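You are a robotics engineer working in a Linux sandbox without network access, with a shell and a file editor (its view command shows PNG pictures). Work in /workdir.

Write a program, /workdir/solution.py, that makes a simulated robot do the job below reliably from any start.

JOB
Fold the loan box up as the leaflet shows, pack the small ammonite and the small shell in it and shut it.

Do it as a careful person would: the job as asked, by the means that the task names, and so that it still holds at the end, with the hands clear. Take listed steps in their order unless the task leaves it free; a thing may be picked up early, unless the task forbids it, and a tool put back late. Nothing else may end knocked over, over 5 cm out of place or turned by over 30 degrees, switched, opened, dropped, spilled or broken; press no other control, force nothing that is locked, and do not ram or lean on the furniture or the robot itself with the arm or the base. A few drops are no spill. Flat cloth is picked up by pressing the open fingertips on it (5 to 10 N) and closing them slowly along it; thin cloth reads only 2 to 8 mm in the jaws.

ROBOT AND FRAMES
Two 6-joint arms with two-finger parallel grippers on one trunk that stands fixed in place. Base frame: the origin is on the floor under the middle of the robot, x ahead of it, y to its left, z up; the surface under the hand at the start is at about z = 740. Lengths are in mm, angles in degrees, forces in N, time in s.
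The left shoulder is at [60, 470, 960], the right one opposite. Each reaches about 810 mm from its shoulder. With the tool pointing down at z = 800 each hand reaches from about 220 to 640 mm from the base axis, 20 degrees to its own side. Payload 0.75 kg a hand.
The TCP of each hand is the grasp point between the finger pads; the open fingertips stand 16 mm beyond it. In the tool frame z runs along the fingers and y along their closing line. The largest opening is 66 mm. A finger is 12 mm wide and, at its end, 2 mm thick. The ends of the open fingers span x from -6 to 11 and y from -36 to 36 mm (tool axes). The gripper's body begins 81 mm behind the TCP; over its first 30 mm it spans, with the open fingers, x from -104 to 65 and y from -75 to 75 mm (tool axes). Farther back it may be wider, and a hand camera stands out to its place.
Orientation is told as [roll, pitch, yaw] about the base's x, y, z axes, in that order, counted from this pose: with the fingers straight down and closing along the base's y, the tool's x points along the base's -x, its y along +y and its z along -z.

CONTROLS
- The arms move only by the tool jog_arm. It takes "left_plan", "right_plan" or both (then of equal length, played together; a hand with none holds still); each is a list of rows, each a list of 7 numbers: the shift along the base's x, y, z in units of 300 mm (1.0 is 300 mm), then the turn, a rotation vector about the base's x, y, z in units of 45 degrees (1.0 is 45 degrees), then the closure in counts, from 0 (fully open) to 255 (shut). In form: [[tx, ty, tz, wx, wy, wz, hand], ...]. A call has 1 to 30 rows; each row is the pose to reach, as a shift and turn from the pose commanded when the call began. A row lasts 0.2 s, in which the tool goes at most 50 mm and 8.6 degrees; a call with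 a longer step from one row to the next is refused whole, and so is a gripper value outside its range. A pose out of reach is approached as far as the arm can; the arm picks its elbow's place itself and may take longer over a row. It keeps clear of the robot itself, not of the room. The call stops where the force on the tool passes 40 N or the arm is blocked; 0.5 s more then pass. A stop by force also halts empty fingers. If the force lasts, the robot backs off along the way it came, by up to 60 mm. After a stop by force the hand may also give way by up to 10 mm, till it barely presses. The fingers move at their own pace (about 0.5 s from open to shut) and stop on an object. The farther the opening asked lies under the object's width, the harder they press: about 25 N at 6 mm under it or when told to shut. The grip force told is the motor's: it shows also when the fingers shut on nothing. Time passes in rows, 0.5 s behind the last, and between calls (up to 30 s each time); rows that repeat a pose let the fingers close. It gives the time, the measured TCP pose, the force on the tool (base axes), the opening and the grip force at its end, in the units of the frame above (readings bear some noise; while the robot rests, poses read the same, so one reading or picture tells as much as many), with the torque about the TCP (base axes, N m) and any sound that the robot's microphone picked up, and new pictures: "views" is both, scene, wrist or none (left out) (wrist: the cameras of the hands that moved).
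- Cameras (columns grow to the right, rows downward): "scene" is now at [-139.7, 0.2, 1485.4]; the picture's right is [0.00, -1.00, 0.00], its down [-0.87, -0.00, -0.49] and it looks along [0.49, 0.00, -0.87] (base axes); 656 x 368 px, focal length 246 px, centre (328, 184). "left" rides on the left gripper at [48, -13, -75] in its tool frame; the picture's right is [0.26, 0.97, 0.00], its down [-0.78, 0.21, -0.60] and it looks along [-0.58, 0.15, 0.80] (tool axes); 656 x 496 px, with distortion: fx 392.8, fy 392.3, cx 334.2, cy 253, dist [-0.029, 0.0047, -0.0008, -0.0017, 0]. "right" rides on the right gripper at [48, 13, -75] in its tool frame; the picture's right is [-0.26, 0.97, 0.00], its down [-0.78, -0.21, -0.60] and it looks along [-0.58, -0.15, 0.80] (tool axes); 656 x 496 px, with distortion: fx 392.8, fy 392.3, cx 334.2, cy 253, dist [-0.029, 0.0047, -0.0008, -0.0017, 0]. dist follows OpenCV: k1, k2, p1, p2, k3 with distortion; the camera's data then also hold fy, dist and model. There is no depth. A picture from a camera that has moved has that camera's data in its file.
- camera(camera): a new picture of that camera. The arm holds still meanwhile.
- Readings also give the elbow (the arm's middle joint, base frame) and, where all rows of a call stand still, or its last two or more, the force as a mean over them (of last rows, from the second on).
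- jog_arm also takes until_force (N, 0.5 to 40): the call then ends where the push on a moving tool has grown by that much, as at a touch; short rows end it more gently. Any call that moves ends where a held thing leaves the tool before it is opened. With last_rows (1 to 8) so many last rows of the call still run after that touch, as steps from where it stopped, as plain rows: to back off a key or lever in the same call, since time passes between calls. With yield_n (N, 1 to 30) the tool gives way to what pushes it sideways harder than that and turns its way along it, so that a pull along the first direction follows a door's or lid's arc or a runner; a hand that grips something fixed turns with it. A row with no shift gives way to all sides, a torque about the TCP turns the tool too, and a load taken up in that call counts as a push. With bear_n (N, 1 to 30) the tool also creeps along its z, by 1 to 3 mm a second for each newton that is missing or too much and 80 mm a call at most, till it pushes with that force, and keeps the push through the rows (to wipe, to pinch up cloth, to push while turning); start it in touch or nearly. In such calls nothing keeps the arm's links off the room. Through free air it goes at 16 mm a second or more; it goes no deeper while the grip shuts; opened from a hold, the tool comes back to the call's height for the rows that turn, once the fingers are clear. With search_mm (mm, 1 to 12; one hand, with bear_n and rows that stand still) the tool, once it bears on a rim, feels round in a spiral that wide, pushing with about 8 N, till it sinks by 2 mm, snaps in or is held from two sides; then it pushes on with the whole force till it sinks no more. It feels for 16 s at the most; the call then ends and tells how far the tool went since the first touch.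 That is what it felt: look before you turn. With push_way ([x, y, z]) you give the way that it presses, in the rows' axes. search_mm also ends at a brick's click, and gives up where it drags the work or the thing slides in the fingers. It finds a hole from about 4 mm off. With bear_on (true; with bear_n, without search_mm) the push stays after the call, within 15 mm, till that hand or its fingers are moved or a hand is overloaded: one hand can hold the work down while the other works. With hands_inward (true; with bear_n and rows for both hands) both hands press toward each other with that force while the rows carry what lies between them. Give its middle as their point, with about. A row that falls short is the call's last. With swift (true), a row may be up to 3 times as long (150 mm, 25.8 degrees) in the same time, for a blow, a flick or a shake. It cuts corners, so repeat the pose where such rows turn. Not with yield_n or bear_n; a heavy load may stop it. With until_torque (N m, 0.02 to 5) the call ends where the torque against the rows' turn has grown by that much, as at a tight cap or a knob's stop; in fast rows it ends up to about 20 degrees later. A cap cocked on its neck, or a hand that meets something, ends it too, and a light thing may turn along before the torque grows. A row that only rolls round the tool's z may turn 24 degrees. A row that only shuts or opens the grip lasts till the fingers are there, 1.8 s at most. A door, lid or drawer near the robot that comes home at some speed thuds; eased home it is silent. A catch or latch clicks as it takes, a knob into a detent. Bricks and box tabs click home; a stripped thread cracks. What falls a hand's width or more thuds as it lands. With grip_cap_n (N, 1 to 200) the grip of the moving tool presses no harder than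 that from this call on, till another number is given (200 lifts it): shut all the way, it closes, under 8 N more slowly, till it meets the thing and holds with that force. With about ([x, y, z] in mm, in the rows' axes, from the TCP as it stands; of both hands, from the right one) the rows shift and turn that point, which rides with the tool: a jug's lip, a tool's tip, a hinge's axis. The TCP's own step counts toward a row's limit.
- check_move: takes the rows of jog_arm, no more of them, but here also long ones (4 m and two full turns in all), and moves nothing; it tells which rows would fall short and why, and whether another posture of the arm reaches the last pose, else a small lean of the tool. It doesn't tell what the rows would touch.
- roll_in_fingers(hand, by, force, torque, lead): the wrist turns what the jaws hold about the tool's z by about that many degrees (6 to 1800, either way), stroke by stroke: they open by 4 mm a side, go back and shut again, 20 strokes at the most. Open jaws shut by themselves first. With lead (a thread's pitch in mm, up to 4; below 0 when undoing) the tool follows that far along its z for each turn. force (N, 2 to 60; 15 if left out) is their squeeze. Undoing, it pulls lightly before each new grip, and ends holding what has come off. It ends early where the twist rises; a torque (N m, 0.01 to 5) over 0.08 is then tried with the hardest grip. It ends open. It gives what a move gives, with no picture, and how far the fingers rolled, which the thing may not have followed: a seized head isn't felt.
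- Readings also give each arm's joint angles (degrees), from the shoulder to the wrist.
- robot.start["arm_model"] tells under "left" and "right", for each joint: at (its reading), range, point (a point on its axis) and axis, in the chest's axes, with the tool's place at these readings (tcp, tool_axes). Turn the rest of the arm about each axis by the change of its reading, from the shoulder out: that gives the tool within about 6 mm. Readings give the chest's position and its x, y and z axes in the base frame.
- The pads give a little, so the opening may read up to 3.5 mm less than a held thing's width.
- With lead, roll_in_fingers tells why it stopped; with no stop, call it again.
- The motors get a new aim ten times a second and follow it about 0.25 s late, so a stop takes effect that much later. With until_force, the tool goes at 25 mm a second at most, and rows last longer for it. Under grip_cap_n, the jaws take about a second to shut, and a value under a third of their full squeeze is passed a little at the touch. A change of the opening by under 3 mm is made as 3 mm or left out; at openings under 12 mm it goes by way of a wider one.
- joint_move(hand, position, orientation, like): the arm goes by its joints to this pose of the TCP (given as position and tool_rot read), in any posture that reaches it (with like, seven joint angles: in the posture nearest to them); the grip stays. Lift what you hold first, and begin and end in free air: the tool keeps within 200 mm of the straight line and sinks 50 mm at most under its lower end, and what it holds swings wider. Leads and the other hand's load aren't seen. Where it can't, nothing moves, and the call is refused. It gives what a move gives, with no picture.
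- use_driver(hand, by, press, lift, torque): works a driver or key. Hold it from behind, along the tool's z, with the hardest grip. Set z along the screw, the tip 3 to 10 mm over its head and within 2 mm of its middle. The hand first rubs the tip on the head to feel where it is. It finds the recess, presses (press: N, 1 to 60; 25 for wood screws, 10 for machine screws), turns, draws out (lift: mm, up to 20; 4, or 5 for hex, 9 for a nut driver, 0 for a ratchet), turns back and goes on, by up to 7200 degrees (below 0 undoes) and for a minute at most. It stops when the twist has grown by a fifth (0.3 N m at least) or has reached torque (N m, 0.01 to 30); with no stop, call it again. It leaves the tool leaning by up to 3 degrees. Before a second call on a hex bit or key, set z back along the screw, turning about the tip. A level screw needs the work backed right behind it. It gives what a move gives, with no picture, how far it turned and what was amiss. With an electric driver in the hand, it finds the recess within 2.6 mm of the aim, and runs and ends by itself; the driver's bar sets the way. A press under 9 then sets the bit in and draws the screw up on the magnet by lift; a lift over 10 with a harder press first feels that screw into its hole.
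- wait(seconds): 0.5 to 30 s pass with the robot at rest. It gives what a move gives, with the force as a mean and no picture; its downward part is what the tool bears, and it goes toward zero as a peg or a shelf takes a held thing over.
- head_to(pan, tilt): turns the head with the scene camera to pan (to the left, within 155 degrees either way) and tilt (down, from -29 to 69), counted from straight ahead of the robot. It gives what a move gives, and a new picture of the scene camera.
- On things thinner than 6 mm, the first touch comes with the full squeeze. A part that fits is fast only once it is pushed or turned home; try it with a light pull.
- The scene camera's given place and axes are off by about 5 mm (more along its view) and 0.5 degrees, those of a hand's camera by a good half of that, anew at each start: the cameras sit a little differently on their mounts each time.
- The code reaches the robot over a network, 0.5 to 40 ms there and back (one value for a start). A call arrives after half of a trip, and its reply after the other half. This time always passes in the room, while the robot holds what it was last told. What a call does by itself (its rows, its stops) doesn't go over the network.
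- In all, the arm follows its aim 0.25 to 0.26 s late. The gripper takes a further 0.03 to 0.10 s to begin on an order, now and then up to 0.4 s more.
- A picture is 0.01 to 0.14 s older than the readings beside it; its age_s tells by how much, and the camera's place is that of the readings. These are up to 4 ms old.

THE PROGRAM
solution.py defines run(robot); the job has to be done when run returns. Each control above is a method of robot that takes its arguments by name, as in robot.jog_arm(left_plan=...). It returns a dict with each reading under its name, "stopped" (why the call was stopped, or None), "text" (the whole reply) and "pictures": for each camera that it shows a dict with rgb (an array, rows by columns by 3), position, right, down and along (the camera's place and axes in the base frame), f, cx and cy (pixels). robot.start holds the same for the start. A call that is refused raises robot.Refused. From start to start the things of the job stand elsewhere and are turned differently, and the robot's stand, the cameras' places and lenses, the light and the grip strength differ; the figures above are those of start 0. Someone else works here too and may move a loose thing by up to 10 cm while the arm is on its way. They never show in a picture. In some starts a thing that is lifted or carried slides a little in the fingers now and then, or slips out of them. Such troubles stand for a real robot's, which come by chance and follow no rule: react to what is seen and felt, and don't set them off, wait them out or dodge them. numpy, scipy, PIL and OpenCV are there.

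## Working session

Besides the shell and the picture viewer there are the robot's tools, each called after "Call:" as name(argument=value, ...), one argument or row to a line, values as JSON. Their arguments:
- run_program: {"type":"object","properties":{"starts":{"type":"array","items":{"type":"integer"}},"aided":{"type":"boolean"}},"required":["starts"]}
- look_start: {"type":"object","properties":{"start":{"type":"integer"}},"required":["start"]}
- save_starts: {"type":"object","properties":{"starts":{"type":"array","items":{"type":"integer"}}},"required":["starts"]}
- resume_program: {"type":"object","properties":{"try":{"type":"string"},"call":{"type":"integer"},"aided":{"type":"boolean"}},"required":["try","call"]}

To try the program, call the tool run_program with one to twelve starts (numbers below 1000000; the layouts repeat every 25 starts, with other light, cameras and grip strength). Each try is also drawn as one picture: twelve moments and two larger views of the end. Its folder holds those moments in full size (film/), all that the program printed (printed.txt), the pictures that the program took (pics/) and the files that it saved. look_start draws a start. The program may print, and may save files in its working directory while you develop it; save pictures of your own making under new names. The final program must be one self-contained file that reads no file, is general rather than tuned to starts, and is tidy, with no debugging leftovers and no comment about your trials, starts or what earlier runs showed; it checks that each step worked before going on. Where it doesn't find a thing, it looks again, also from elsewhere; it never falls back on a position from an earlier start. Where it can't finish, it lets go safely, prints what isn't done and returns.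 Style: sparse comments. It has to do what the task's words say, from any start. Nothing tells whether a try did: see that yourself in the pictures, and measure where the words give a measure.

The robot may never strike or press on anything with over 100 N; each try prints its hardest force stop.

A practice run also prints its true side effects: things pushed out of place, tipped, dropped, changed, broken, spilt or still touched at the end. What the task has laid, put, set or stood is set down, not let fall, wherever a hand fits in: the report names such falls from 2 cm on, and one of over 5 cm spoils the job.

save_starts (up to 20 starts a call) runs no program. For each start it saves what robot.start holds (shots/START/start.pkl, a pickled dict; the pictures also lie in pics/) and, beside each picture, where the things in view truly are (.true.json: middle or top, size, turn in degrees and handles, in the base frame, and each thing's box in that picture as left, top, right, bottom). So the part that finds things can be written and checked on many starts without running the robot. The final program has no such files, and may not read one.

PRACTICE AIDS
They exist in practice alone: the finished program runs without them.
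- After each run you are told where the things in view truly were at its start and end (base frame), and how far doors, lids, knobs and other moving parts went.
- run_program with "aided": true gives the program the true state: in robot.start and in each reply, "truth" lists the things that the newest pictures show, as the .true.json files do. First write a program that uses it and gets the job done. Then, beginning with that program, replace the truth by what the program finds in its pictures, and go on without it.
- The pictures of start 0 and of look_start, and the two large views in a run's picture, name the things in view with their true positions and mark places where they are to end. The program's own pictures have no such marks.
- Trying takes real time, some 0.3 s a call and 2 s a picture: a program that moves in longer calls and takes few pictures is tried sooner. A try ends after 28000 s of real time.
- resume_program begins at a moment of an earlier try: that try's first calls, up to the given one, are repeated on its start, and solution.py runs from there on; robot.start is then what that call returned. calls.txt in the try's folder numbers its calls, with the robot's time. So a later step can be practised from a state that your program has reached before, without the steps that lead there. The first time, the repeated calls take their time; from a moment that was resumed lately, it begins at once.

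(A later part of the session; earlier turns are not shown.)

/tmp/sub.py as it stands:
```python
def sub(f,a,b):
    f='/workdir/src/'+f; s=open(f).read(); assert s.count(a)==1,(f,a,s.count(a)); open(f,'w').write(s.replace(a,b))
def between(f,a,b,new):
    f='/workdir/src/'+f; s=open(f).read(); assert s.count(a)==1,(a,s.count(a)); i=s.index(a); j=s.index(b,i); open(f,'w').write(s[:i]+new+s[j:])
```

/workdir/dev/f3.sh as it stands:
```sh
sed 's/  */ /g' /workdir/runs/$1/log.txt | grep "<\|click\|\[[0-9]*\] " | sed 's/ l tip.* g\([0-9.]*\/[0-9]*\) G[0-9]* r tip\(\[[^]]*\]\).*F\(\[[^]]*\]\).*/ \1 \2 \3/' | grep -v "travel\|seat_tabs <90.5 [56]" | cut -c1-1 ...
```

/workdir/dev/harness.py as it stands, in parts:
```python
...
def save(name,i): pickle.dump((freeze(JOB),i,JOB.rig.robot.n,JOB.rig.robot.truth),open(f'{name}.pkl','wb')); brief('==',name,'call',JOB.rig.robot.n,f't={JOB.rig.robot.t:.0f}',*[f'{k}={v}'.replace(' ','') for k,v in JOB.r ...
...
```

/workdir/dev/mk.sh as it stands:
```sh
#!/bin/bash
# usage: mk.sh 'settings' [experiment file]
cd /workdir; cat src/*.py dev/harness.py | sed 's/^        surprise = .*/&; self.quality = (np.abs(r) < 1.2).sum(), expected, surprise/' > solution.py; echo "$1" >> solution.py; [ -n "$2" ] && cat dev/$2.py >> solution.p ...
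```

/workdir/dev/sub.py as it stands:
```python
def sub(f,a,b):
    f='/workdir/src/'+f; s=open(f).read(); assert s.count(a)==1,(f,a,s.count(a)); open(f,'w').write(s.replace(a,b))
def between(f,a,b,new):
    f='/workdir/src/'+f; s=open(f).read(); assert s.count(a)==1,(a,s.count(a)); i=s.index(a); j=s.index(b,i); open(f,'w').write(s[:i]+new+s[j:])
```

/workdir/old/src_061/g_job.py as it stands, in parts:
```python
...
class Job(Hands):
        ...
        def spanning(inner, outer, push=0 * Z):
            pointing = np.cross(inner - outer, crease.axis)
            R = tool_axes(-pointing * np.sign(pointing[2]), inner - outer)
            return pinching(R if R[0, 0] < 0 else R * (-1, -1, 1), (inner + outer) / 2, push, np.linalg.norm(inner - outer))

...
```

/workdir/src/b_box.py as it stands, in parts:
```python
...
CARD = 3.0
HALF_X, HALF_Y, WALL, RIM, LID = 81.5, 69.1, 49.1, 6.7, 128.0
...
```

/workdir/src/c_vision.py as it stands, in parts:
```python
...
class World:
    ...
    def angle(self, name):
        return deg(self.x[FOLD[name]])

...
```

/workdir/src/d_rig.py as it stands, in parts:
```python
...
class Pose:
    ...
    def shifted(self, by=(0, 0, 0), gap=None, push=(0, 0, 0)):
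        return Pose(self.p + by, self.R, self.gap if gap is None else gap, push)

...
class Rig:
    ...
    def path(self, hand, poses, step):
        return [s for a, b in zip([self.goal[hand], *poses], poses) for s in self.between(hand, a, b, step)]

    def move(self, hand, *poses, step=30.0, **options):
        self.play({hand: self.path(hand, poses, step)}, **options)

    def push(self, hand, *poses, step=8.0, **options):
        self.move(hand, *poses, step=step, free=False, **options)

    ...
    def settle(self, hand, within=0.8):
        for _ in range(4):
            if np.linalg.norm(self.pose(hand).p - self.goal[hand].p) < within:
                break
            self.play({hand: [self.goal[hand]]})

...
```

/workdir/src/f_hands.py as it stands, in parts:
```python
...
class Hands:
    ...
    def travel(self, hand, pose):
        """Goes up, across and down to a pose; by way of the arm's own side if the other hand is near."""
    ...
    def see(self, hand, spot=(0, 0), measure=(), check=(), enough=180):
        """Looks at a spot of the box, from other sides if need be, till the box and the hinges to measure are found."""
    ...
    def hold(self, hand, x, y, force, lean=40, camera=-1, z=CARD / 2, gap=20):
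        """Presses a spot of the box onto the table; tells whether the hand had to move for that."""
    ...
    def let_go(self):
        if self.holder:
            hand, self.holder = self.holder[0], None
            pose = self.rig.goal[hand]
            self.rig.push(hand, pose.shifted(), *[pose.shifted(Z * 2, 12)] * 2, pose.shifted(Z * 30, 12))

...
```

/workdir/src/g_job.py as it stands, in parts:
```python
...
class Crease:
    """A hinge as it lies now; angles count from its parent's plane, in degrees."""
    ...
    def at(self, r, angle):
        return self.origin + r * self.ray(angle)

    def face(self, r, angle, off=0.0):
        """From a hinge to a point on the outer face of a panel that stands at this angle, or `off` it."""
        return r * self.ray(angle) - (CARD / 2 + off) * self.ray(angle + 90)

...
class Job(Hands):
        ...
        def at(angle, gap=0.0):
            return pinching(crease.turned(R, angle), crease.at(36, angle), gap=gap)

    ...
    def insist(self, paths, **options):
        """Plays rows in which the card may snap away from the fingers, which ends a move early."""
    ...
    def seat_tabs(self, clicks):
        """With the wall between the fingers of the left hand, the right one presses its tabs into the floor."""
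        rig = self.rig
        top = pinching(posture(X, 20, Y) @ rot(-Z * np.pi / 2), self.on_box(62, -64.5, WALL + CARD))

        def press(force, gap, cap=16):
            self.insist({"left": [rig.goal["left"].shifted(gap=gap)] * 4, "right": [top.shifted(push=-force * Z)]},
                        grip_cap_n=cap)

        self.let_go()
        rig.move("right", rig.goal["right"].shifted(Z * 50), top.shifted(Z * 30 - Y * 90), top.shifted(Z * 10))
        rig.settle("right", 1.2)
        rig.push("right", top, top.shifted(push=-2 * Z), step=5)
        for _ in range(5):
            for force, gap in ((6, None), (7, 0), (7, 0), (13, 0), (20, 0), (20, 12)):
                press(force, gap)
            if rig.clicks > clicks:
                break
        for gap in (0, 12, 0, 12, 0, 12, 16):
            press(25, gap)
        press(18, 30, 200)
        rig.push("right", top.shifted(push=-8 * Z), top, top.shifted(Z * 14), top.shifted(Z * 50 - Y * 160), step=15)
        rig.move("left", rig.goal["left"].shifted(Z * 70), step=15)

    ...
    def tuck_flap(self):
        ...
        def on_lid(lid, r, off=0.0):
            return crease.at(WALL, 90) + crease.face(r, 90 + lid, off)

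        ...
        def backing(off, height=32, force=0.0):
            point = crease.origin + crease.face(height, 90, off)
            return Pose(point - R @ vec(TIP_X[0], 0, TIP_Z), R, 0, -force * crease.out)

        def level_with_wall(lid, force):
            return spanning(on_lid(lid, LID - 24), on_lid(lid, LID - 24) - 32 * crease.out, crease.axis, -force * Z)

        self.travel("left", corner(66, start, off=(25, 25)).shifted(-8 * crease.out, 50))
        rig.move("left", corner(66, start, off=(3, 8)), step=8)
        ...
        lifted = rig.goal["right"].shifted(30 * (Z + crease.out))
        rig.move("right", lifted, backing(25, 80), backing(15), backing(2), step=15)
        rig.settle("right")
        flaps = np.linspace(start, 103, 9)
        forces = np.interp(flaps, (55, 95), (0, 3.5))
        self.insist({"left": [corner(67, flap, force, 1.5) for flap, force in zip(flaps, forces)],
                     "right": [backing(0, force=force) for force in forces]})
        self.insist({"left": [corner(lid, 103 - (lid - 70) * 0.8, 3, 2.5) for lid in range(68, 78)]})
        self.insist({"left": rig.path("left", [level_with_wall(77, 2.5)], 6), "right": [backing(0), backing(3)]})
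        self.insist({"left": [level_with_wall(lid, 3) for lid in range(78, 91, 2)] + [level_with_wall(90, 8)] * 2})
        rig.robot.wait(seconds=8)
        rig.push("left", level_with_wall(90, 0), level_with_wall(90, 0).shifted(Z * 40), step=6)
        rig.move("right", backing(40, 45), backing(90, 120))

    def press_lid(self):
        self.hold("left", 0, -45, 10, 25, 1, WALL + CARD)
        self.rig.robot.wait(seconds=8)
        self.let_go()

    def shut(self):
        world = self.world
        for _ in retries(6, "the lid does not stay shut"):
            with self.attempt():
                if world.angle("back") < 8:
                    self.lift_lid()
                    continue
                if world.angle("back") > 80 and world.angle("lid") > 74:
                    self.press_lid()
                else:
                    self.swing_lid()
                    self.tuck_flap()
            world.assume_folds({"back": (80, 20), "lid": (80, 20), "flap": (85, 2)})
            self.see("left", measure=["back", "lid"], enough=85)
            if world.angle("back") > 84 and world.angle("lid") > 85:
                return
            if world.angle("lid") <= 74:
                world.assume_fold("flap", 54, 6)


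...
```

```bash
cd /workdir; dev/f3.sh 076_start71
```

```text
 280 insist top=51 inner=122 NS=87 FS=87 box=(375,3,180) <90.5 51.3 122.5 tab 10.7,3.1 G14.1> 10.8/0 [ 1.2 50.8 4.2] [ 0.5 1.1 21.9]
 281 let_go top=59 inner=120 box=(377,0,180) <90.5 59.0 120.3 tab 6.4,2.1 G15.5> r tip[-0.3 50.7 34.3] e[-1.1 2.1 -0.7] F[-2.6 -1.7 -1.5] g1
 286 insist <90.5 60.3 119.2 tab 6.3,2.0 G15.7> 8.4/0 [ 61.1 -64.1 53.1] [ 1.8 3.4 10.3]
 287 insist <90.5 60.5 119.0 tab 6.3,1.9 G15.5> 8.4/0 [ 61. -64.3 53. ] [ 1.5 0.9 13. ]
 288 insist top=61 <90.5 60.6 118.9 tab 6.3,1.9 G15.8> 8.4/0 [ 60.8 -64.4 53. ] [ 0.9 1.4 12.4]
 289 insist <90.5 60.6 118.9 tab 6.3,1.9 G15.9> 8.4/0 [ 60.8 -64.4 53. ] [-0.2 -0. 17.8]
 290 insist <90.5 60.9 118.6 tab 6.3,1.9 G16.4> 8.4/0 [ 60.9 -64.2 52.8] [ 0.5 2.4 23.6]
 291 insist top=71 inner=102 box=(378,1,-180) <90.1 71.3 101.6 tab 12.6,1.2 G8.5> 13.0/12 [ 61.2 -63.8 51.7] [ 0.1 0.9 23. ]
 292 insist <90.0 71.4 101.5 tab 12.6,1.2 G8.6> 13.0/12 [ 60.9 -63.8 51.8] [ 1.3 -0.1 13.7]
 293 insist inner=108 box=(377,0,180) <90.2 72.5 107.7 tab 6.2,0.7 G21.9> 8.4/0 [ 60.9 -63.1 51.8] [ 0.4 1.9 10.9]
 294 insist <90.2 72.5 107.7 tab 6.2,0.7 G21.9> 8.4/0 [ 60.9 -63.1 51.8] [0.6 2.2 9.8]
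 295 insist top=73 <89.8 73.1 107.1 tab 6.2,0.7 G22.2> 8.4/0 [ 60.9 -63.7 51.7] [ 0.9 0.2 17.9]
 296 insist <89.8 73.2 107.0 tab 6.2,0.7 G22.1> 8.4/0 [ 61.1 -64.1 51.4] [-1.4 -1.3 26.7]
 [297] heard: click, click
 297 insist top=82 inner=97 NS=89 FS=89 <89.7 82.4 96.8 tab 7.3,-0.4 G0.0> 12.3/12 [ 61.1 -63.8 50.5] [ 0.2 -1.1 23.5]
 298 insist top=84 <89.7 84.1 96.4 tab 6.2,-0.6 G17.2> 8.8/0 [ 61.1 -63.8 50.3] [-0.3 -3.1 29.5]
 299 insist top=89 inner=91 <89.9 89.1 91.4 tab 6.3,-1.2 G0.2> 11.7/12 [ 61.1 -63.2 49.9] [-1.3 -2.1 26.8]
 300 insist <89.9 89.6 91.0 tab 6.2,-1.2 G19.4> 8.6/0 [ 61.1 -63.3 49.8] [ 0.4 -1.7 28. ]
 301 insist <89.9 89.9 90.6 tab 6.3,-1.3 G0.3> 11.7/12 [ 61.1 -63.2 49.8] [-0.9 -0.7 27.2]
 302 insist box=(378,0,-180) <89.9 90.1 90.5 tab 6.2,-1.3 G20.6> 8.6/0 [ 61.1 -63.4 49.7] [-0.8 -2.1 27.9]
 303 insist <89.9 90.1 90.5 tab 6.2,-1.3 G0.0> 11.4/12 [ 61.1 -63.4 49.7] [-1.2 -1.8 28.6]
 304 insist <89.9 90.1 90.5 tab 6.2,-1.3 G0.0> 15.4/16 [ 61.1 -63.4 49.7] [-0.2 -1.3 29.4]
 305 insist <89.9 90.1 90.5 tab 6.2,-1.3 G0.1> 30.6/30 [ 61. -63.2 49.8] [ 0.2 -0.3 23.4]
 306 seat_tabs front=89 <89.4 88.6 90.5 tab 7.5,-1.1 G0.0> r tip[ 62.9 95.3 101. ] e[-0.5 -0.2 -1.2] F[-1. -1.6 -0.5] g0.0/0 G26
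 307 seat_tabs <89.4 88.6 90.5 tab 7.5,-1.1 G0.0> l tip[-45.4 -63.9 78.3] e[-0.4 1.8 0.3] F[ 0. 0.5 -1.7] g30.6/30 G0
```

```bash
cd /workdir; python3 - <<'E'
from PIL import Image, ImageDraw
M=Image.new('RGB',(656*3,496*2))
for i,n in enumerate((567,569,572,574,587,589)):
    im=Image.open(f'runs/074_start106/pics/{n}_left.png').convert('RGB'); ImageDraw.Draw(im).text((5,5),str(n),fill='yellow'); M.paste(im,(656*(i%3),496*(i//3)))
M.save('m.png')
E
awk '/== s9/,/== s10/' runs/071_start*/log.txt | sed 's/  */ /g' | grep "see" | cut -c1-200; sed -n 110,400p src/b_box.py | head -5; grep -n "def \|^class" src/c_vision.py
```

```text
 see482 r 30 ok 191 239 0 box[-5.5 1. ] 0.3 top=90~3(82) inner=90~3(97) FBE=91~3(86)
 see492 r 30 ok 176 223 1 box[-5.4 1.2] 0.5 top=90~3(82) inner=90~3(97) back=11~0(12) FBE=91~3(86)
 see508 l 30 ok 191 213 0 box[-5.7 0.9] 0.5 top=90~3(82) inner=90~3(97) lid=67~0(67) flap=51~2(51)
 see529 l 30 ok 164 203 1 box[-5.7 0.9] 1.0 top=90~3(82) inner=90~3(97) back=87~0(87) lid=97~10(92)
 see531 l 30 ok 171 207 0 box[-5.7 0.9] 0.9 top=90~3(82) inner=90~3(97) lid=101~7(92)
 see456 r 30 ok 189 232 0 box[-12.5 1.1] 1.0 top=90~3(85) inner=90~3(94) FBE=91~3(86)
 see465 r 30 ok 175 226 0 box[-12.2 0.2] 0.2 top=90~3(85) inner=90~3(94) back=12~0(12) FBE=91~3(86)
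 see483 l 30 ok 167 190 1 box[-13.2 0.1] 0.6 top=90~3(85) inner=90~3(94) lid=66~0(66) flap=52~6(53)
 see504 l 30 ok 177 199 0 box[-12.5 0.7] 0.3 top=90~3(85) inner=90~3(94) back=88~0(87) lid=97~11(92)
 see506 l 30 ok 193 216 2 box[-12.3 0.7] 0.3 front=92~1(89) top=90~3(85) inner=90~3(94) lid=101~8(92)
 see456 r 30 ok 228 236 0 box[-2. 10.8] 0.7 top=90~3(82) inner=90~3(97) FBE=91~3(86)
 see465 r 30 ok 231 246 1 box[-1. 9.7] 0.6 top=90~3(82) inner=90~3(97) back=12~0(12) FBE=91~3(86)
 see483 l 30 ok 212 211 2 box[-1.4 8.3] 0.4 top=90~3(82) inner=90~3(97) lid=65~0(65) flap=53~2(51)
 see504 l 30 ok 208 207 0 box[-1.7 8.8] 0.8 top=90~3(82) inner=90~3(97) back=88~0(87) lid=99~11(93)
 see506 l 30 ok 205 204 0 box[-1.3 8.8] 0.8 top=90~3(82) inner=90~3(97) lid=101~7(93)
 see496 r 30 ok 226 235 0 box[-1.5 8.8] 0.7 top=90~3(83) inner=90~3(96) FBE=90~3(86)
 see505 r 30 ok 244 264 1 box[-1.6 8.5] 0.8 top=90~3(83) inner=90~3(96) back=12~0(12) FBE=90~3(86)
 see519 l 30 ok 194 193 1 box[-1.5 7.4] 0.7 top=90~3(83) inner=90~3(96) lid=64~0(64) flap=50~6(52)
 see537 l 30 ok 202 201 0 box[-2.1 7.5] 0.5 top=90~3(83) inner=90~3(96) back=88~0(87) lid=97~11(92)
 see539 l 30 ok 199 197 0 box[-1.8 7.3] 0.4 top=90~3(83) inner=90~3(96) lid=101~7(92)
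 see455 r 30 ok 240 251 0 box[-2.3 6.5] 0.8 top=90~3(83) inner=90~3(96) FBE=90~3(86)
 see464 r 30 ok 250 272 1 box[-2.7 7.5] 0.9 top=90~3(83) inner=90~3(96) back=12~0(12) FBE=90~3(86)
 see479 l 30 ok 201 199 1 box[-2.8 6.6] 0.7 top=90~3(82) inner=90~3(97) lid=68~0(68) flap=50~5(51) NBE=87~3(90)
 see499 l 30 ok 203 202 0 box[-2.8 6.7] 0.8 top=90~3(82) inner=90~3(97) back=87~1(87) lid=98~11(93) NBE=87~3(90)
 see501 l 30 ok 211 207 0 box[-2.9 6.4] 0.8 top=90~3(82) inner=90~3(97) lid=98~11(93) NBE=87~3(90)
 see503 l 30 ok 193 193 0 box[-2.6 6.7] 0.9 top=90~3(82) inner=90~3(97) lid=103~8(93) NBE=87~3(90)
 see430 r 30 ok 228 239 0 box[-0.6 4.2] 0.2 top=90~3(82) inner=90~3(97) NBE=91~3(87) FBE=90~3(86)
 see439 r 30 ok 233 254 0 box[0.3 4. ] 0.0 top=90~3(82) inner=90~3(97) back=13~0(13) NBE=91~3(87) FBE=90~3(86)
 see453 l 30 ok 203 199 1 box[0.1 3.1] -0.1 top=90~3(82) inner=90~3(97) lid=69~0(70) flap=51~6(52)
 see471 l 30 ok 204 205 1 box[0.2 4. ] -0.0 top=90~3(82) inner=90~3(97) back=88~0(87) lid=93~10(92)
 see473 l 30 ok 205 204 1 box[0.2 3.5] 0.0 top=90~3(82) inner=90~3(97) lid=99~6(92)
8:def past_platform(points, eye):
13:class View:
16:    def __init__(self, name, reply, readings, grey=0.0):
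39:    def project(self, camera, points):
50:    def sample(self, image, at):
54:class Map:
57:    def __init__(self, view, camera, low, high, step, height=TABLE):
67:    def covered(self, frames):
75:    def disc(self, radius):
78:    def mean(self, image, kernel):
81:    def blobs(self, score, least, weights, radius):
92:    def match(self, frames, reach):
115:class World:
118:    def __init__(self, start):
129:    def tool(self, hand, q, x=None):
135:    def joints(self, hand, p, R):
140:    def camera(self, view, x=None):
149:    def box(self, x=None):
153:    def frames(self, x=None):
157:    def angle(self, name):
160:    def doubt(self, name):
163:    def assume(self, index, value, spread):
168:    def assume_box(self, spread, pose=None):
173:    def assume_fold(self, name, angle, spread):
176:    def assume_folds(self, folds):
180:    def find_mat(self, view):
191:    def margin(self, points):
196:    def surroundings(self, view, x, step):
203:    def find_box(self, view, x, reach, turn):
213:    def odds(self, flat, x, i, values):
220:    def choices(self, i, about, narrowing=1.0):
225:    def find_folds(self, view, x, loose):
234:    def unclear_folds(self, view, x, loose):
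244:    def edges(self, view, x, image, least, reach):
262:    def solve(self, view, x, owner, spots, at, across, scale):
264:        def misfit(x):
280:    def explain(self, view, seen):
290:    def update(self, view, reach=0):
319:def find_fossils(world, view):
335:def find_packed(world, view):
```

View /workdir/m.png

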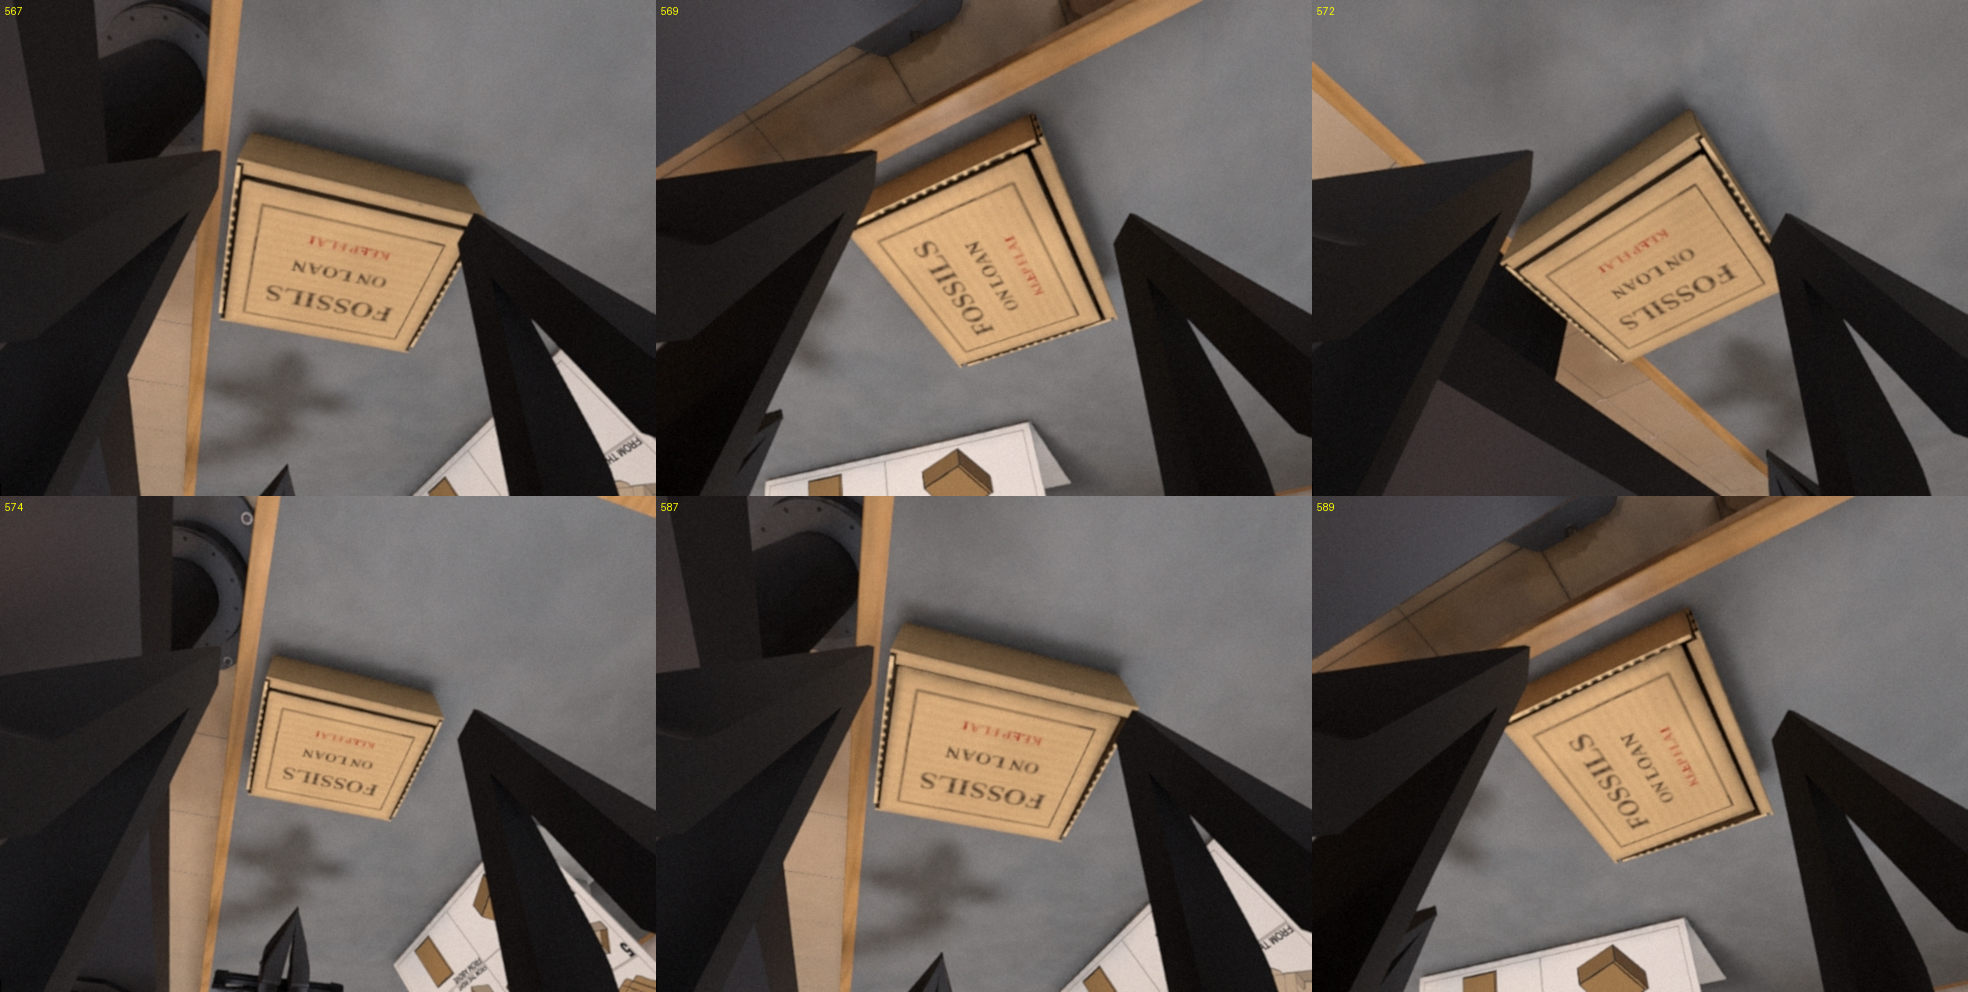

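```bash
cd /workdir; python3 - <<'E'
exec(open('/workdir/dev/sub.py').read())
sub('g_job.py','''        for gap in (0, 12, 0, 12, 0, 12, 16):
            press(25, gap)
''','''        for gap in (0, 12, 0, 12, 16):
            press(25, gap)
''')
sub('g_job.py','''        def level_with_wall(lid, force):
            return spanning(on_lid(lid, LID - 24), on_lid(lid, LID - 24) - 32 * crease.out, crease.axis, -force * Z)

''','')
sub('g_job.py','''        self.insist({"left": rig.path("left", [level_with_wall(77, 2.5)], 6), "right": [backing(0), backing(3)]})
        self.insist({"left": [level_with_wall(lid, 3) for lid in range(78, 91, 2)] + [level_with_wall(90, 8)] * 2})
        rig.robot.wait(seconds=8)
        rig.push("left", level_with_wall(90, 0), level_with_wall(90, 0).shifted(Z * 40), step=6)
        rig.move("right", backing(40, 45), backing(90, 120))

    def press_lid(self):
        self.hold("left", 0, -45, 10, 25, 1, WALL + CARD)
        self.rig.robot.wait(seconds=8)
        self.let_go()
''','''        self.insist({"left": rig.path("left", [self.astride_rim(77, 2.5)], 6), "right": [backing(0), backing(3)]})
        self.press_lid()
        rig.move("right", backing(40, 45), backing(90, 120))

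    def astride_rim(self, lid, force=0.0):
        """One fingertip on the lid and one over the front wall, which lets the lid go no deeper than flush."""
        crease = Crease(self.world, "back")
        point = crease.at(WALL, 90) + crease.face(LID - 24, 90 + lid)
        return spanning(point, point - 32 * crease.out, crease.axis, -force * Z)

    def press_lid(self):
        self.insist({"left": [self.astride_rim(lid, 3) for lid in range(78, 91, 2)] + [self.astride_rim(90, 8)] * 2})
        self.rig.robot.wait(seconds=8)
        self.rig.push("left", self.astride_rim(90), self.astride_rim(90).shifted(Z * 40), step=6)
''')
sub('g_job.py','''                if world.angle("back") > 80 and world.angle("lid") > 74:
                    self.press_lid()
''','''                if world.angle("back") > 80 and world.angle("lid") > 74:
                    self.travel("left", self.astride_rim(71))
                    self.rig.settle("left")
                    self.press_lid()
''')
E
cat > dev/e77.py <<'E'
def experiment(J):
    J.shut(); save('s10',10)
    J.travel("left", J.astride_rim(71)); J.rig.settle("left"); J.press_lid(); J.see('left'); save('s11',11)
E
dev/mk.sh "$(cat dev/T); FROM='071_start*/s9'; SHOW=True; TAIL=3; TRACE|={'press_lid'}" e77
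```

```text
(no output)
```

Call:
resume_program(
  try="071_start71",
  call=423,
  aided=true,
)

```text
start 71: the program ran to its end; ended at 1084 s after 65 calls; force stops 0; side effects: none; picture: runs/077_start71/film.png
truly, at the start (base frame, mm): loan box middle [311.0, -139.0, 741.0], turned -170.0 degrees; small ammonite middle [502.0, 131.0, 751.0], turned 180.0 degrees; loan box inside top [312.0, -141.0, 743.0], turned -170.0 degrees; small shell middle [288.0, 142.0, 751.0], turned 12.0 degrees; loan box back wall middle [328.0, -231.0, 741.0], turned to -0.0 degrees (shut 90.0, open 0.0); loan box left side middle [416.0, -121.0, 741.0], turned to -0.0 degrees (shut 90.0, open 0.0); loan box front wall middle [295.0, -47.0, 741.0], turned to -0.0 degrees (shut 90.0, open 0.0); loan box right side middle [207.0, -157.0, 741.0], turned to -0.0 degrees (shut 90.0, open 0.0); loan box left back ear middle [432.0, -212.0, 741.0], turned to 0.0 degrees (shut 90.0, open 0.0); loan box wall top middle [290.0, -19.0, 741.0], turned to -0.0 degrees (shut 90.0, open 0.0); loan box right back ear middle [223.0, -249.0, 741.0], turned to 0.0 degrees (shut 90.0, open 0.0); loan box left front ear middle [399.0, -27.0, 741.0], turned to -0.0 degrees (shut 90.0, open 0.0); loan box inner wall middle [286.0, 8.0, 741.0], turned to 0.0 degrees (shut 90.0, open 0.0); loan box lid middle [343.0, -318.0, 741.0], turned to -0.0 degrees (shut 90.0, open 0.0); loan box left lid wing middle [437.0, -305.0, 741.0], turned to 0.0 degrees (shut 90.0, open 0.0); loan box right lid wing middle [250.0, -338.0, 741.0], turned to 0.0 degrees (shut 90.0, open 0.0)
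truly, at the end (base frame, mm): loan box middle [348.0, 116.0, 741.0], turned -178.0 degrees; loan box back wall middle [350.0, 46.0, 766.0], turned to 87.4 degrees (shut 90.0, open 0.0); loan box right back ear middle [296.0, 48.0, 766.0], turned to 89.5 degrees (shut 90.0, open 0.0); loan box wall top middle [345.0, 182.0, 791.0], turned to 82.0 degrees (shut 90.0, open 0.0); loan box lid middle [348.0, 109.0, 790.0], turned to 92.6 degrees (shut 90.0, open 0.0); loan box front wall middle [345.0, 185.0, 766.0], turned to 89.5 degrees (shut 90.0, open 0.0); loan box lid flap middle [346.0, 173.0, 770.0], turned to 87.0 degrees (shut 90.0, open 0.0); loan box inner wall middle [345.0, 178.0, 767.0], turned to 97.1 degrees (shut 90.0, open 0.0); loan box left lid wing middle [424.0, 114.0, 772.0], turned to 93.5 degrees (shut 90.0, open 0.0); loan box right lid wing middle [272.0, 109.0, 772.0], turned to 92.9 degrees (shut 90.0, open 0.0); loan box left side middle [429.0, 119.0, 766.0], turned to 89.2 degrees (shut 90.0, open 0.0); loan box right side middle [266.0, 113.0, 766.0], turned to 89.2 degrees (shut 90.0, open 0.0); box leaflet middle [650.0, -182.0, 873.0], turned -85.0 degrees; girdle plate middle [370.0, 628.0, 801.0], turned 0.0 degrees
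truly, parts that move: loan box back wall turns from 90 (shut) to 0 (open) degrees: -0 at the start, -0.1 to 90.5 on the way, 87.4 at the end; loan box left side turns from 90 (shut) to 0 (open) degrees: -0 at the start, -0 to 89.2 on the way, 89.2 at the end; loan box front wall turns from 90 (shut) to 0 (open) degrees: -0 at the start, -0.1 to 90.8 on the way, 89.5 at the end; loan box right side turns from 90 (shut) to 0 (open) degrees: -0 at the start, -0 to 89.2 on the way, 89.2 at the end; loan box left back ear turns from 90 (shut) to 0 (open) degrees: 0 at the start, 0 to 90 on the way, 89.5 at the end; loan box wall top turns from 90 (shut) to 0 (open) degrees: -0 at the start, -0 to 82.4 on the way, 82 at the end; loan box right back ear turns from 90 (shut) to 0 (open) degrees: 0 at the start, 0 to 90 on the way, 89.5 at the end; loan box left front ear turns from 90 (shut) to 0 (open) degrees: -0 at the start, -0 to 95.7 on the way, 89.6 at the end
== s10 call 480 t=1062 front=90 top=82 inner=97 back=87 lid=92 flap=87 NS=89 NFE=90 NBE=90 NW=93 FS=89 FFE=90 FBE=90 FW=94 box=(348,116,-178) ammonite=(386,121,754) shell=(312,122,754)
== s11 call 488 t=1084 front=90 top=82 inner=97 back=87 lid=93 flap=87 NS=89 NFE=90 NBE=90 NW=93 FS=89 FFE=90 FBE=90 FW=94 box=(348,116,-178) ammonite=(386,121,754) shell=(312,122,754)
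```

```bash
cd /workdir; cat src/*.py > solution.py; python3 -m py_compile solution.py; python3 -m pyflakes solution.py 2>&1 | head; awk 'length>120' solution.py | wc -l; wc -l solution.py; cp -r src old/src_078; grep -n "print\|open(\|pickle\|truth" solution.py; diff -r src old/src_074
```

```text
python3.13: No module named pyflakes
0
1747 solution.py
1743:        print(f"Stopped: {trouble}. Not done: " + "; ".join(name for name, _ in steps) + ".")
diff -r src/g_job.py old/src_074/g_job.py
424,425c424
<         for gap in (0, 12, 0, 12, 16):
<             press(25, gap)
---
>         press(18, 16)
589a589,591
>         def level_with_wall(lid, force):
>             return spanning(on_lid(lid, LID - 24), on_lid(lid, LID - 24) - 32 * crease.out, crease.axis, -force * Z)
> 
602,603c604,607
<         self.insist({"left": rig.path("left", [self.astride_rim(77, 2.5)], 6), "right": [backing(0), backing(3)]})
<         self.press_lid()
---
>         self.insist({"left": rig.path("left", [level_with_wall(77, 2.5)], 6), "right": [backing(0), backing(3)]})
>         self.insist({"left": [level_with_wall(lid, 3) for lid in range(78, 91, 2)] + [level_with_wall(90, 8)] * 2})
>         rig.robot.wait(seconds=8)
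>         rig.push("left", level_with_wall(90, 0), level_with_wall(90, 0).shifted(Z * 40), step=6)
606,611d609
<     def astride_rim(self, lid, force=0.0):
<         """One fingertip on the lid and one over the front wall, which lets the lid go no deeper than flush."""
<         crease = Crease(self.world, "back")
<         point = crease.at(WALL, 90) + crease.face(LID - 24, 90 + lid)
<         return spanning(point, point - 32 * crease.out, crease.axis, -force * Z)
< 
613c611
<         self.insist({"left": [self.astride_rim(lid, 3) for lid in range(78, 91, 2)] + [self.astride_rim(90, 8)] * 2})
---
>         self.hold("left", 0, -45, 10, 25, 1, WALL + CARD)
615c613
<         self.rig.push("left", self.astride_rim(90), self.astride_rim(90).shifted(Z * 40), step=6)
---
>         self.let_go()
625,626d622
<                     self.travel("left", self.astride_rim(71))
<                     self.rig.settle("left")
```

Call:
run_program(
  starts=[111,112,113,114,115,116,117,118,119,120,121,122],
)

```text
start 111: the program ran to its end; ended at 1118 s after 492 calls; force stops 0; side effects: none; picture: runs/078_start111/film.png
truly, at the start (base frame, mm): loan box middle [257.0, -97.0, 741.0], turned 170.0 degrees; small ammonite middle [329.0, 214.0, 751.0], turned 16.0 degrees; loan box inside top [256.0, -99.0, 743.0], turned 170.0 degrees; small shell middle [422.0, 246.0, 751.0], turned -40.0 degrees; loan box front wall middle [272.0, -5.0, 741.0], turned to -0.0 degrees (shut 90.0, open 0.0); loan box left side middle [361.0, -115.0, 741.0], turned to -0.0 degrees (shut 90.0, open 0.0); loan box wall top middle [277.0, 23.0, 741.0], turned to -0.0 degrees (shut 90.0, open 0.0); loan box left front ear middle [377.0, -21.0, 741.0], turned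 to -0.0 degrees (shut 90.0, open 0.0); loan box inner wall middle [281.0, 50.0, 741.0], turned to -0.0 degrees (shut 90.0, open 0.0); loan box back wall middle [241.0, -190.0, 741.0], turned to -0.0 degrees (shut 90.0, open 0.0); loan box left back ear middle [346.0, -207.0, 741.0], turned to 0.0 degrees (shut 90.0, open 0.0); loan box lid middle [227.0, -277.0, 741.0], turned to -0.0 degrees (shut 90.0, open 0.0); loan box left lid wing middle [320.0, -296.0, 741.0], turned to 0.0 degrees (shut 90.0, open 0.0); box leaflet middle [607.0, -61.0, 873.0], turned -93.0 degrees; loan box lid flap middle [213.0, -360.0, 741.0], turned to 0.0 degrees (shut 90.0, open 0.0)
truly, at the end (base frame, mm): loan box middle [353.0, 111.0, 741.0], turned -179.0 degrees; loan box wall top middle [352.0, 177.0, 791.0], turned to 81.7 degrees (shut 90.0, open 0.0); loan box front wall middle [352.0, 181.0, 766.0], turned to 89.5 degrees (shut 90.0, open 0.0); loan box right front ear middle [299.0, 177.0, 766.0], turned to 89.6 degrees (shut 90.0, open 0.0); loan box inner wall middle [352.0, 174.0, 767.0], turned to 97.4 degrees (shut 90.0, open 0.0); loan box lid flap middle [352.0, 169.0, 770.0], turned to 87.1 degrees (shut 90.0, open 0.0); girdle plate middle [370.0, 728.0, 801.0], turned 0.0 degrees; loan box lid middle [353.0, 104.0, 790.0], turned to 92.6 degrees (shut 90.0, open 0.0); loan box right lid wing middle [276.0, 106.0, 772.0], turned to 91.6 degrees (shut 90.0, open 0.0); loan box right side middle [271.0, 111.0, 766.0], turned to 89.2 degrees (shut 90.0, open 0.0); loan box left side middle [434.0, 112.0, 766.0], turned to 89.2 degrees (shut 90.0, open 0.0); girdle plate middle [370.0, 773.0, 801.0], turned 0.0 degrees; girdle holder middle [370.0, 750.0, 750.0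], turned -90.0 degrees; loan box right back ear middle [299.0, 45.0, 766.0], turned to 89.6 degrees (shut 90.0, open 0.0); loan box back wall middle [353.0, 41.0, 766.0], turned to 87.4 degrees (shut 90.0, open 0.0); skull middle [215.0, 802.0, 752.0], turned -90.0 degrees
truly, parts that move: loan box front wall turns from 90 (shut) to 0 (open) degrees: -0 at the start, -0.7 to 90.9 on the way, 89.5 at the end; loan box left side turns from 90 (shut) to 0 (open) degrees: -0 at the start, -0 to 139.2 on the way, 89.2 at the end; loan box wall top turns from 90 (shut) to 0 (open) degrees: -0 at the start, -0.1 to 82 on the way, 81.7 at the end; loan box left front ear turns from 90 (shut) to 0 (open) degrees: -0 at the start, -9.7 to 145.9 on the way, 89.6 at the end; loan box inner wall turns from 90 (shut) to 0 (open) degrees: -0 at the start, -0 to 120.1 on the way, 97.4 at the end; loan box back wall turns from 90 (shut) to 0 (open) degrees: -0 at the start, -1.5 to 90.5 on the way, 87.4 at the end; loan box left back ear turns from 90 (shut) to 0 (open) degrees: 0 at the start, -9.7 to 147.2 on the way, 89.5 at the end; loan box lid turns from 90 (shut) to 0 (open) degrees: -0 at the start, -0.2 to 92.6 on the way, 92.6 at the end

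start 112: the program ran to its end; ended at 1148 s after 513 calls; force stops 0; side effects: none; picture: runs/078_start112/film.png
truly, at the start (base frame, mm): loan box middle [341.0, -188.0, 741.0], turned 162.0 degrees; small ammonite middle [362.0, 81.0, 751.0], turned -10.0 degrees; loan box inside top [340.0, -190.0, 743.0], turned 162.0 degrees; small shell middle [377.0, 148.0, 751.0], turned 13.0 degrees; loan box back wall middle [311.0, -277.0, 741.0], turned to -0.0 degrees (shut 90.0, open 0.0); loan box left side middle [441.0, -222.0, 741.0], turned to -0.0 degrees (shut 90.0, open 0.0); loan box left back ear middle [412.0, -310.0, 741.0], turned to 0.0 degrees (shut 90.0, open 0.0); loan box right side middle [240.0, -155.0, 741.0], turned to -0.0 degrees (shut 90.0, open 0.0); loan box right back ear middle [211.0, -244.0, 741.0], turned to 0.0 degrees (shut 90.0, open 0.0); loan box front wall middle [370.0, -99.0, 741.0], turned to -0.0 degrees (shut 90.0, open 0.0); loan box inner wall middle [387.0, -47.0, 741.0], turned to 0.0 degrees (shut 90.0, open 0.0); loan box lid middle [284.0, -361.0, 741.0], turned to -0.0 degrees (shut 90.0, open 0.0); loan box wall top middle [379.0, -73.0, 741.0], turned to -0.0 degrees (shut 90.0, open 0.0); loan box left lid wing middle [373.0, -394.0, 741.0], turned to 0.0 degrees (shut 90.0, open 0.0); loan box left front ear middle [471.0, -131.0, 741.0], turned to -0.0 degrees (shut 90.0, open 0.0); loan box right front ear middle [270.0, -65.0, 741.0], turned to -0.0 degrees (shut 90.0, open 0.0)
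truly, at the end (base frame, mm): loan box middle [351.0, 103.0, 741.0], turned 179.0 degrees; girdle plate middle [370.0, 578.0, 801.0], turned 0.0 degrees; girdle plate middle [370.0, 623.0, 801.0], turned 0.0 degrees; girdle holder middle [370.0, 600.0, 750.0], turned -90.0 degrees; loan box wall top middle [352.0, 169.0, 791.0], turned to 88.1 degrees (shut 90.0, open 0.0); loan box front wall middle [352.0, 173.0, 766.0], turned to 89.4 degrees (shut 90.0, open 0.0); skull middle [215.0, 652.0, 752.0], turned -90.0 degrees; loan box inner wall middle [352.0, 165.0, 767.0], turned to 91.1 degrees (shut 90.0, open 0.0); loan box lid flap middle [352.0, 161.0, 770.0], turned to 86.9 degrees (shut 90.0, open 0.0); loan box left front ear middle [405.0, 168.0, 766.0], turned to 89.6 degrees (shut 90.0, open 0.0); loan box lid middle [350.0, 96.0, 790.0], turned to 92.7 degrees (shut 90.0, open 0.0); loan box right side middle [269.0, 105.0, 766.0], turned to 89.2 degrees (shut 90.0, open 0.0); loan box right lid wing middle [274.0, 101.0, 772.0], turned to 89.9 degrees (shut 90.0, open 0.0); loan box left lid wing middle [426.0, 97.0, 772.0], turned to 94.4 degrees (shut 90.0, open 0.0); loan box left side middle [432.0, 101.0, 766.0], turned to 89.2 degrees (shut 90.0, open 0.0); narrow tail bone middle [210.0, 788.0, 772.0], turned 0.0 degrees
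truly, parts that move: loan box back wall turns from 90 (shut) to 0 (open) degrees: -0 at the start, -2 to 90.5 on the way, 87.4 at the end; loan box left side turns from 90 (shut) to 0 (open) degrees: -0 at the start, -0 to 136.8 on the way, 89.2 at the end; loan box left back ear turns from 90 (shut) to 0 (open) degrees: 0 at the start, -4.6 to 147 on the way, 89.4 at the end; loan box right side turns from 90 (shut) to 0 (open) degrees: -0 at the start, -0 to 142.3 on the way, 89.2 at the end; loan box right back ear turns from 90 (shut) to 0 (open) degrees: 0 at the start, -17.1 to 149.2 on the way, 89.4 at the end; loan box front wall turns from 90 (shut) to 0 (open) degrees: -0 at the start, -1.2 to 90.7 on the way, 89.4 at the end; loan box inner wall turns from 90 (shut) to 0 (open) degrees: 0 at the start, 0 to 119.9 on the way, 91.1 at the end; loan box lid turns from 90 (shut) to 0 (open) degrees: -0 at the start, -0.1 to 92.7 on the way, 92.7 at the end

start 113: the program ran to its end; ended at 1094 s after 494 calls; force stops 0; side effects: none; picture: runs/078_start113/film.png
truly, at the start (base frame, mm): loan box middle [381.0, -114.0, 741.0], turned 170.0 degrees; small ammonite middle [437.0, 128.0, 751.0], turned -32.0 degrees; loan box inside top [381.0, -115.0, 743.0], turned 170.0 degrees; small shell middle [558.0, 146.0, 751.0], turned 85.0 degrees; loan box inner wall middle [408.0, 33.0, 741.0], turned to 0.0 degrees (shut 90.0, open 0.0); loan box wall top middle [403.0, 6.0, 741.0], turned to -0.0 degrees (shut 90.0, open 0.0); loan box front wall middle [398.0, -21.0, 741.0], turned to -0.0 degrees (shut 90.0, open 0.0); loan box right front ear middle [294.0, -1.0, 741.0], turned to -0.0 degrees (shut 90.0, open 0.0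); loan box right back ear middle [260.0, -186.0, 741.0], turned to 0.0 degrees (shut 90.0, open 0.0); loan box back wall middle [364.0, -206.0, 741.0], turned to -0.0 degrees (shut 90.0, open 0.0); loan box right side middle [277.0, -94.0, 741.0], turned to -0.0 degrees (shut 90.0, open 0.0); loan box right lid wing middle [254.0, -279.0, 741.0], turned to 0.0 degrees (shut 90.0, open 0.0); loan box lid middle [348.0, -293.0, 741.0], turned to -0.0 degrees (shut 90.0, open 0.0); loan box left front ear middle [503.0, -40.0, 741.0], turned to -0.0 degrees (shut 90.0, open 0.0); loan box left back ear middle [468.0, -225.0, 741.0], turned to 0.0 degrees (shut 90.0, open 0.0); loan box left side middle [486.0, -133.0, 741.0], turned to -0.0 degrees (shut 90.0, open 0.0)
truly, at the end (base frame, mm): loan box middle [356.0, 107.0, 741.0], turned 180.0 degrees; loan box wall top middle [356.0, 173.0, 791.0], turned to 89.0 degrees (shut 90.0, open 0.0); loan box right front ear middle [304.0, 173.0, 766.0], turned to 89.6 degrees (shut 90.0, open 0.0); loan box front wall middle [356.0, 176.0, 766.0], turned to 89.4 degrees (shut 90.0, open 0.0); girdle plate middle [420.0, 678.0, 801.0], turned 0.0 degrees; loan box inner wall middle [356.0, 169.0, 766.0], turned to 90.2 degrees (shut 90.0, open 0.0); loan box lid flap middle [356.0, 165.0, 770.0], turned to 87.0 degrees (shut 90.0, open 0.0); girdle plate middle [420.0, 723.0, 801.0], turned 0.0 degrees; girdle holder middle [420.0, 700.0, 750.0], turned -90.0 degrees; loan box lid middle [356.0, 100.0, 790.0], turned to 92.6 degrees (shut 90.0, open 0.0); loan box right side middle [274.0, 107.0, 766.0], turned to 89.2 degrees (shut 90.0, open 0.0); loan box right lid wing middle [280.0, 103.0, 772.0], turned to 91.6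 degrees (shut 90.0, open 0.0); skull middle [265.0, 752.0, 752.0], turned -90.0 degrees; loan box left side middle [438.0, 107.0, 766.0], turned to 89.2 degrees (shut 90.0, open 0.0); loan box right back ear middle [302.0, 41.0, 766.0], turned to 89.4 degrees (shut 90.0, open 0.0); loan box back wall middle [356.0, 37.0, 766.0], turned to 87.4 degrees (shut 90.0, open 0.0)
truly, parts that move: loan box inner wall turns from 90 (shut) to 0 (open) degrees: 0 at the start, 0 to 121.1 on the way, 90.2 at the end; loan box wall top turns from 90 (shut) to 0 (open) degrees: -0 at the start, -0.1 to 90.2 on the way, 89 at the end; loan box front wall turns from 90 (shut) to 0 (open) degrees: -0 at the start, -0.6 to 90.6 on the way, 89.4 at the end; loan box right front ear turns from 90 (shut) to 0 (open) degrees: -0 at the start, -16 to 149.6 on the way, 89.6 at the end; loan box right back ear turns from 90 (shut) to 0 (open) degrees: 0 at the start, -16 to 149.8 on the way, 89.4 at the end; loan box back wall turns from 90 (shut) to 0 (open) degrees: -0 at the start, -1.4 to 90.5 on the way, 87.4 at the end; loan box right side turns from 90 (shut) to 0 (open) degrees: -0 at the start, -0 to 141.9 on the way, 89.2 at the end; loan box right lid wing turns from 90 (shut) to 0 (open) degrees: 0 at the start, 0 to 157.4 on the way, 91.6 at the end

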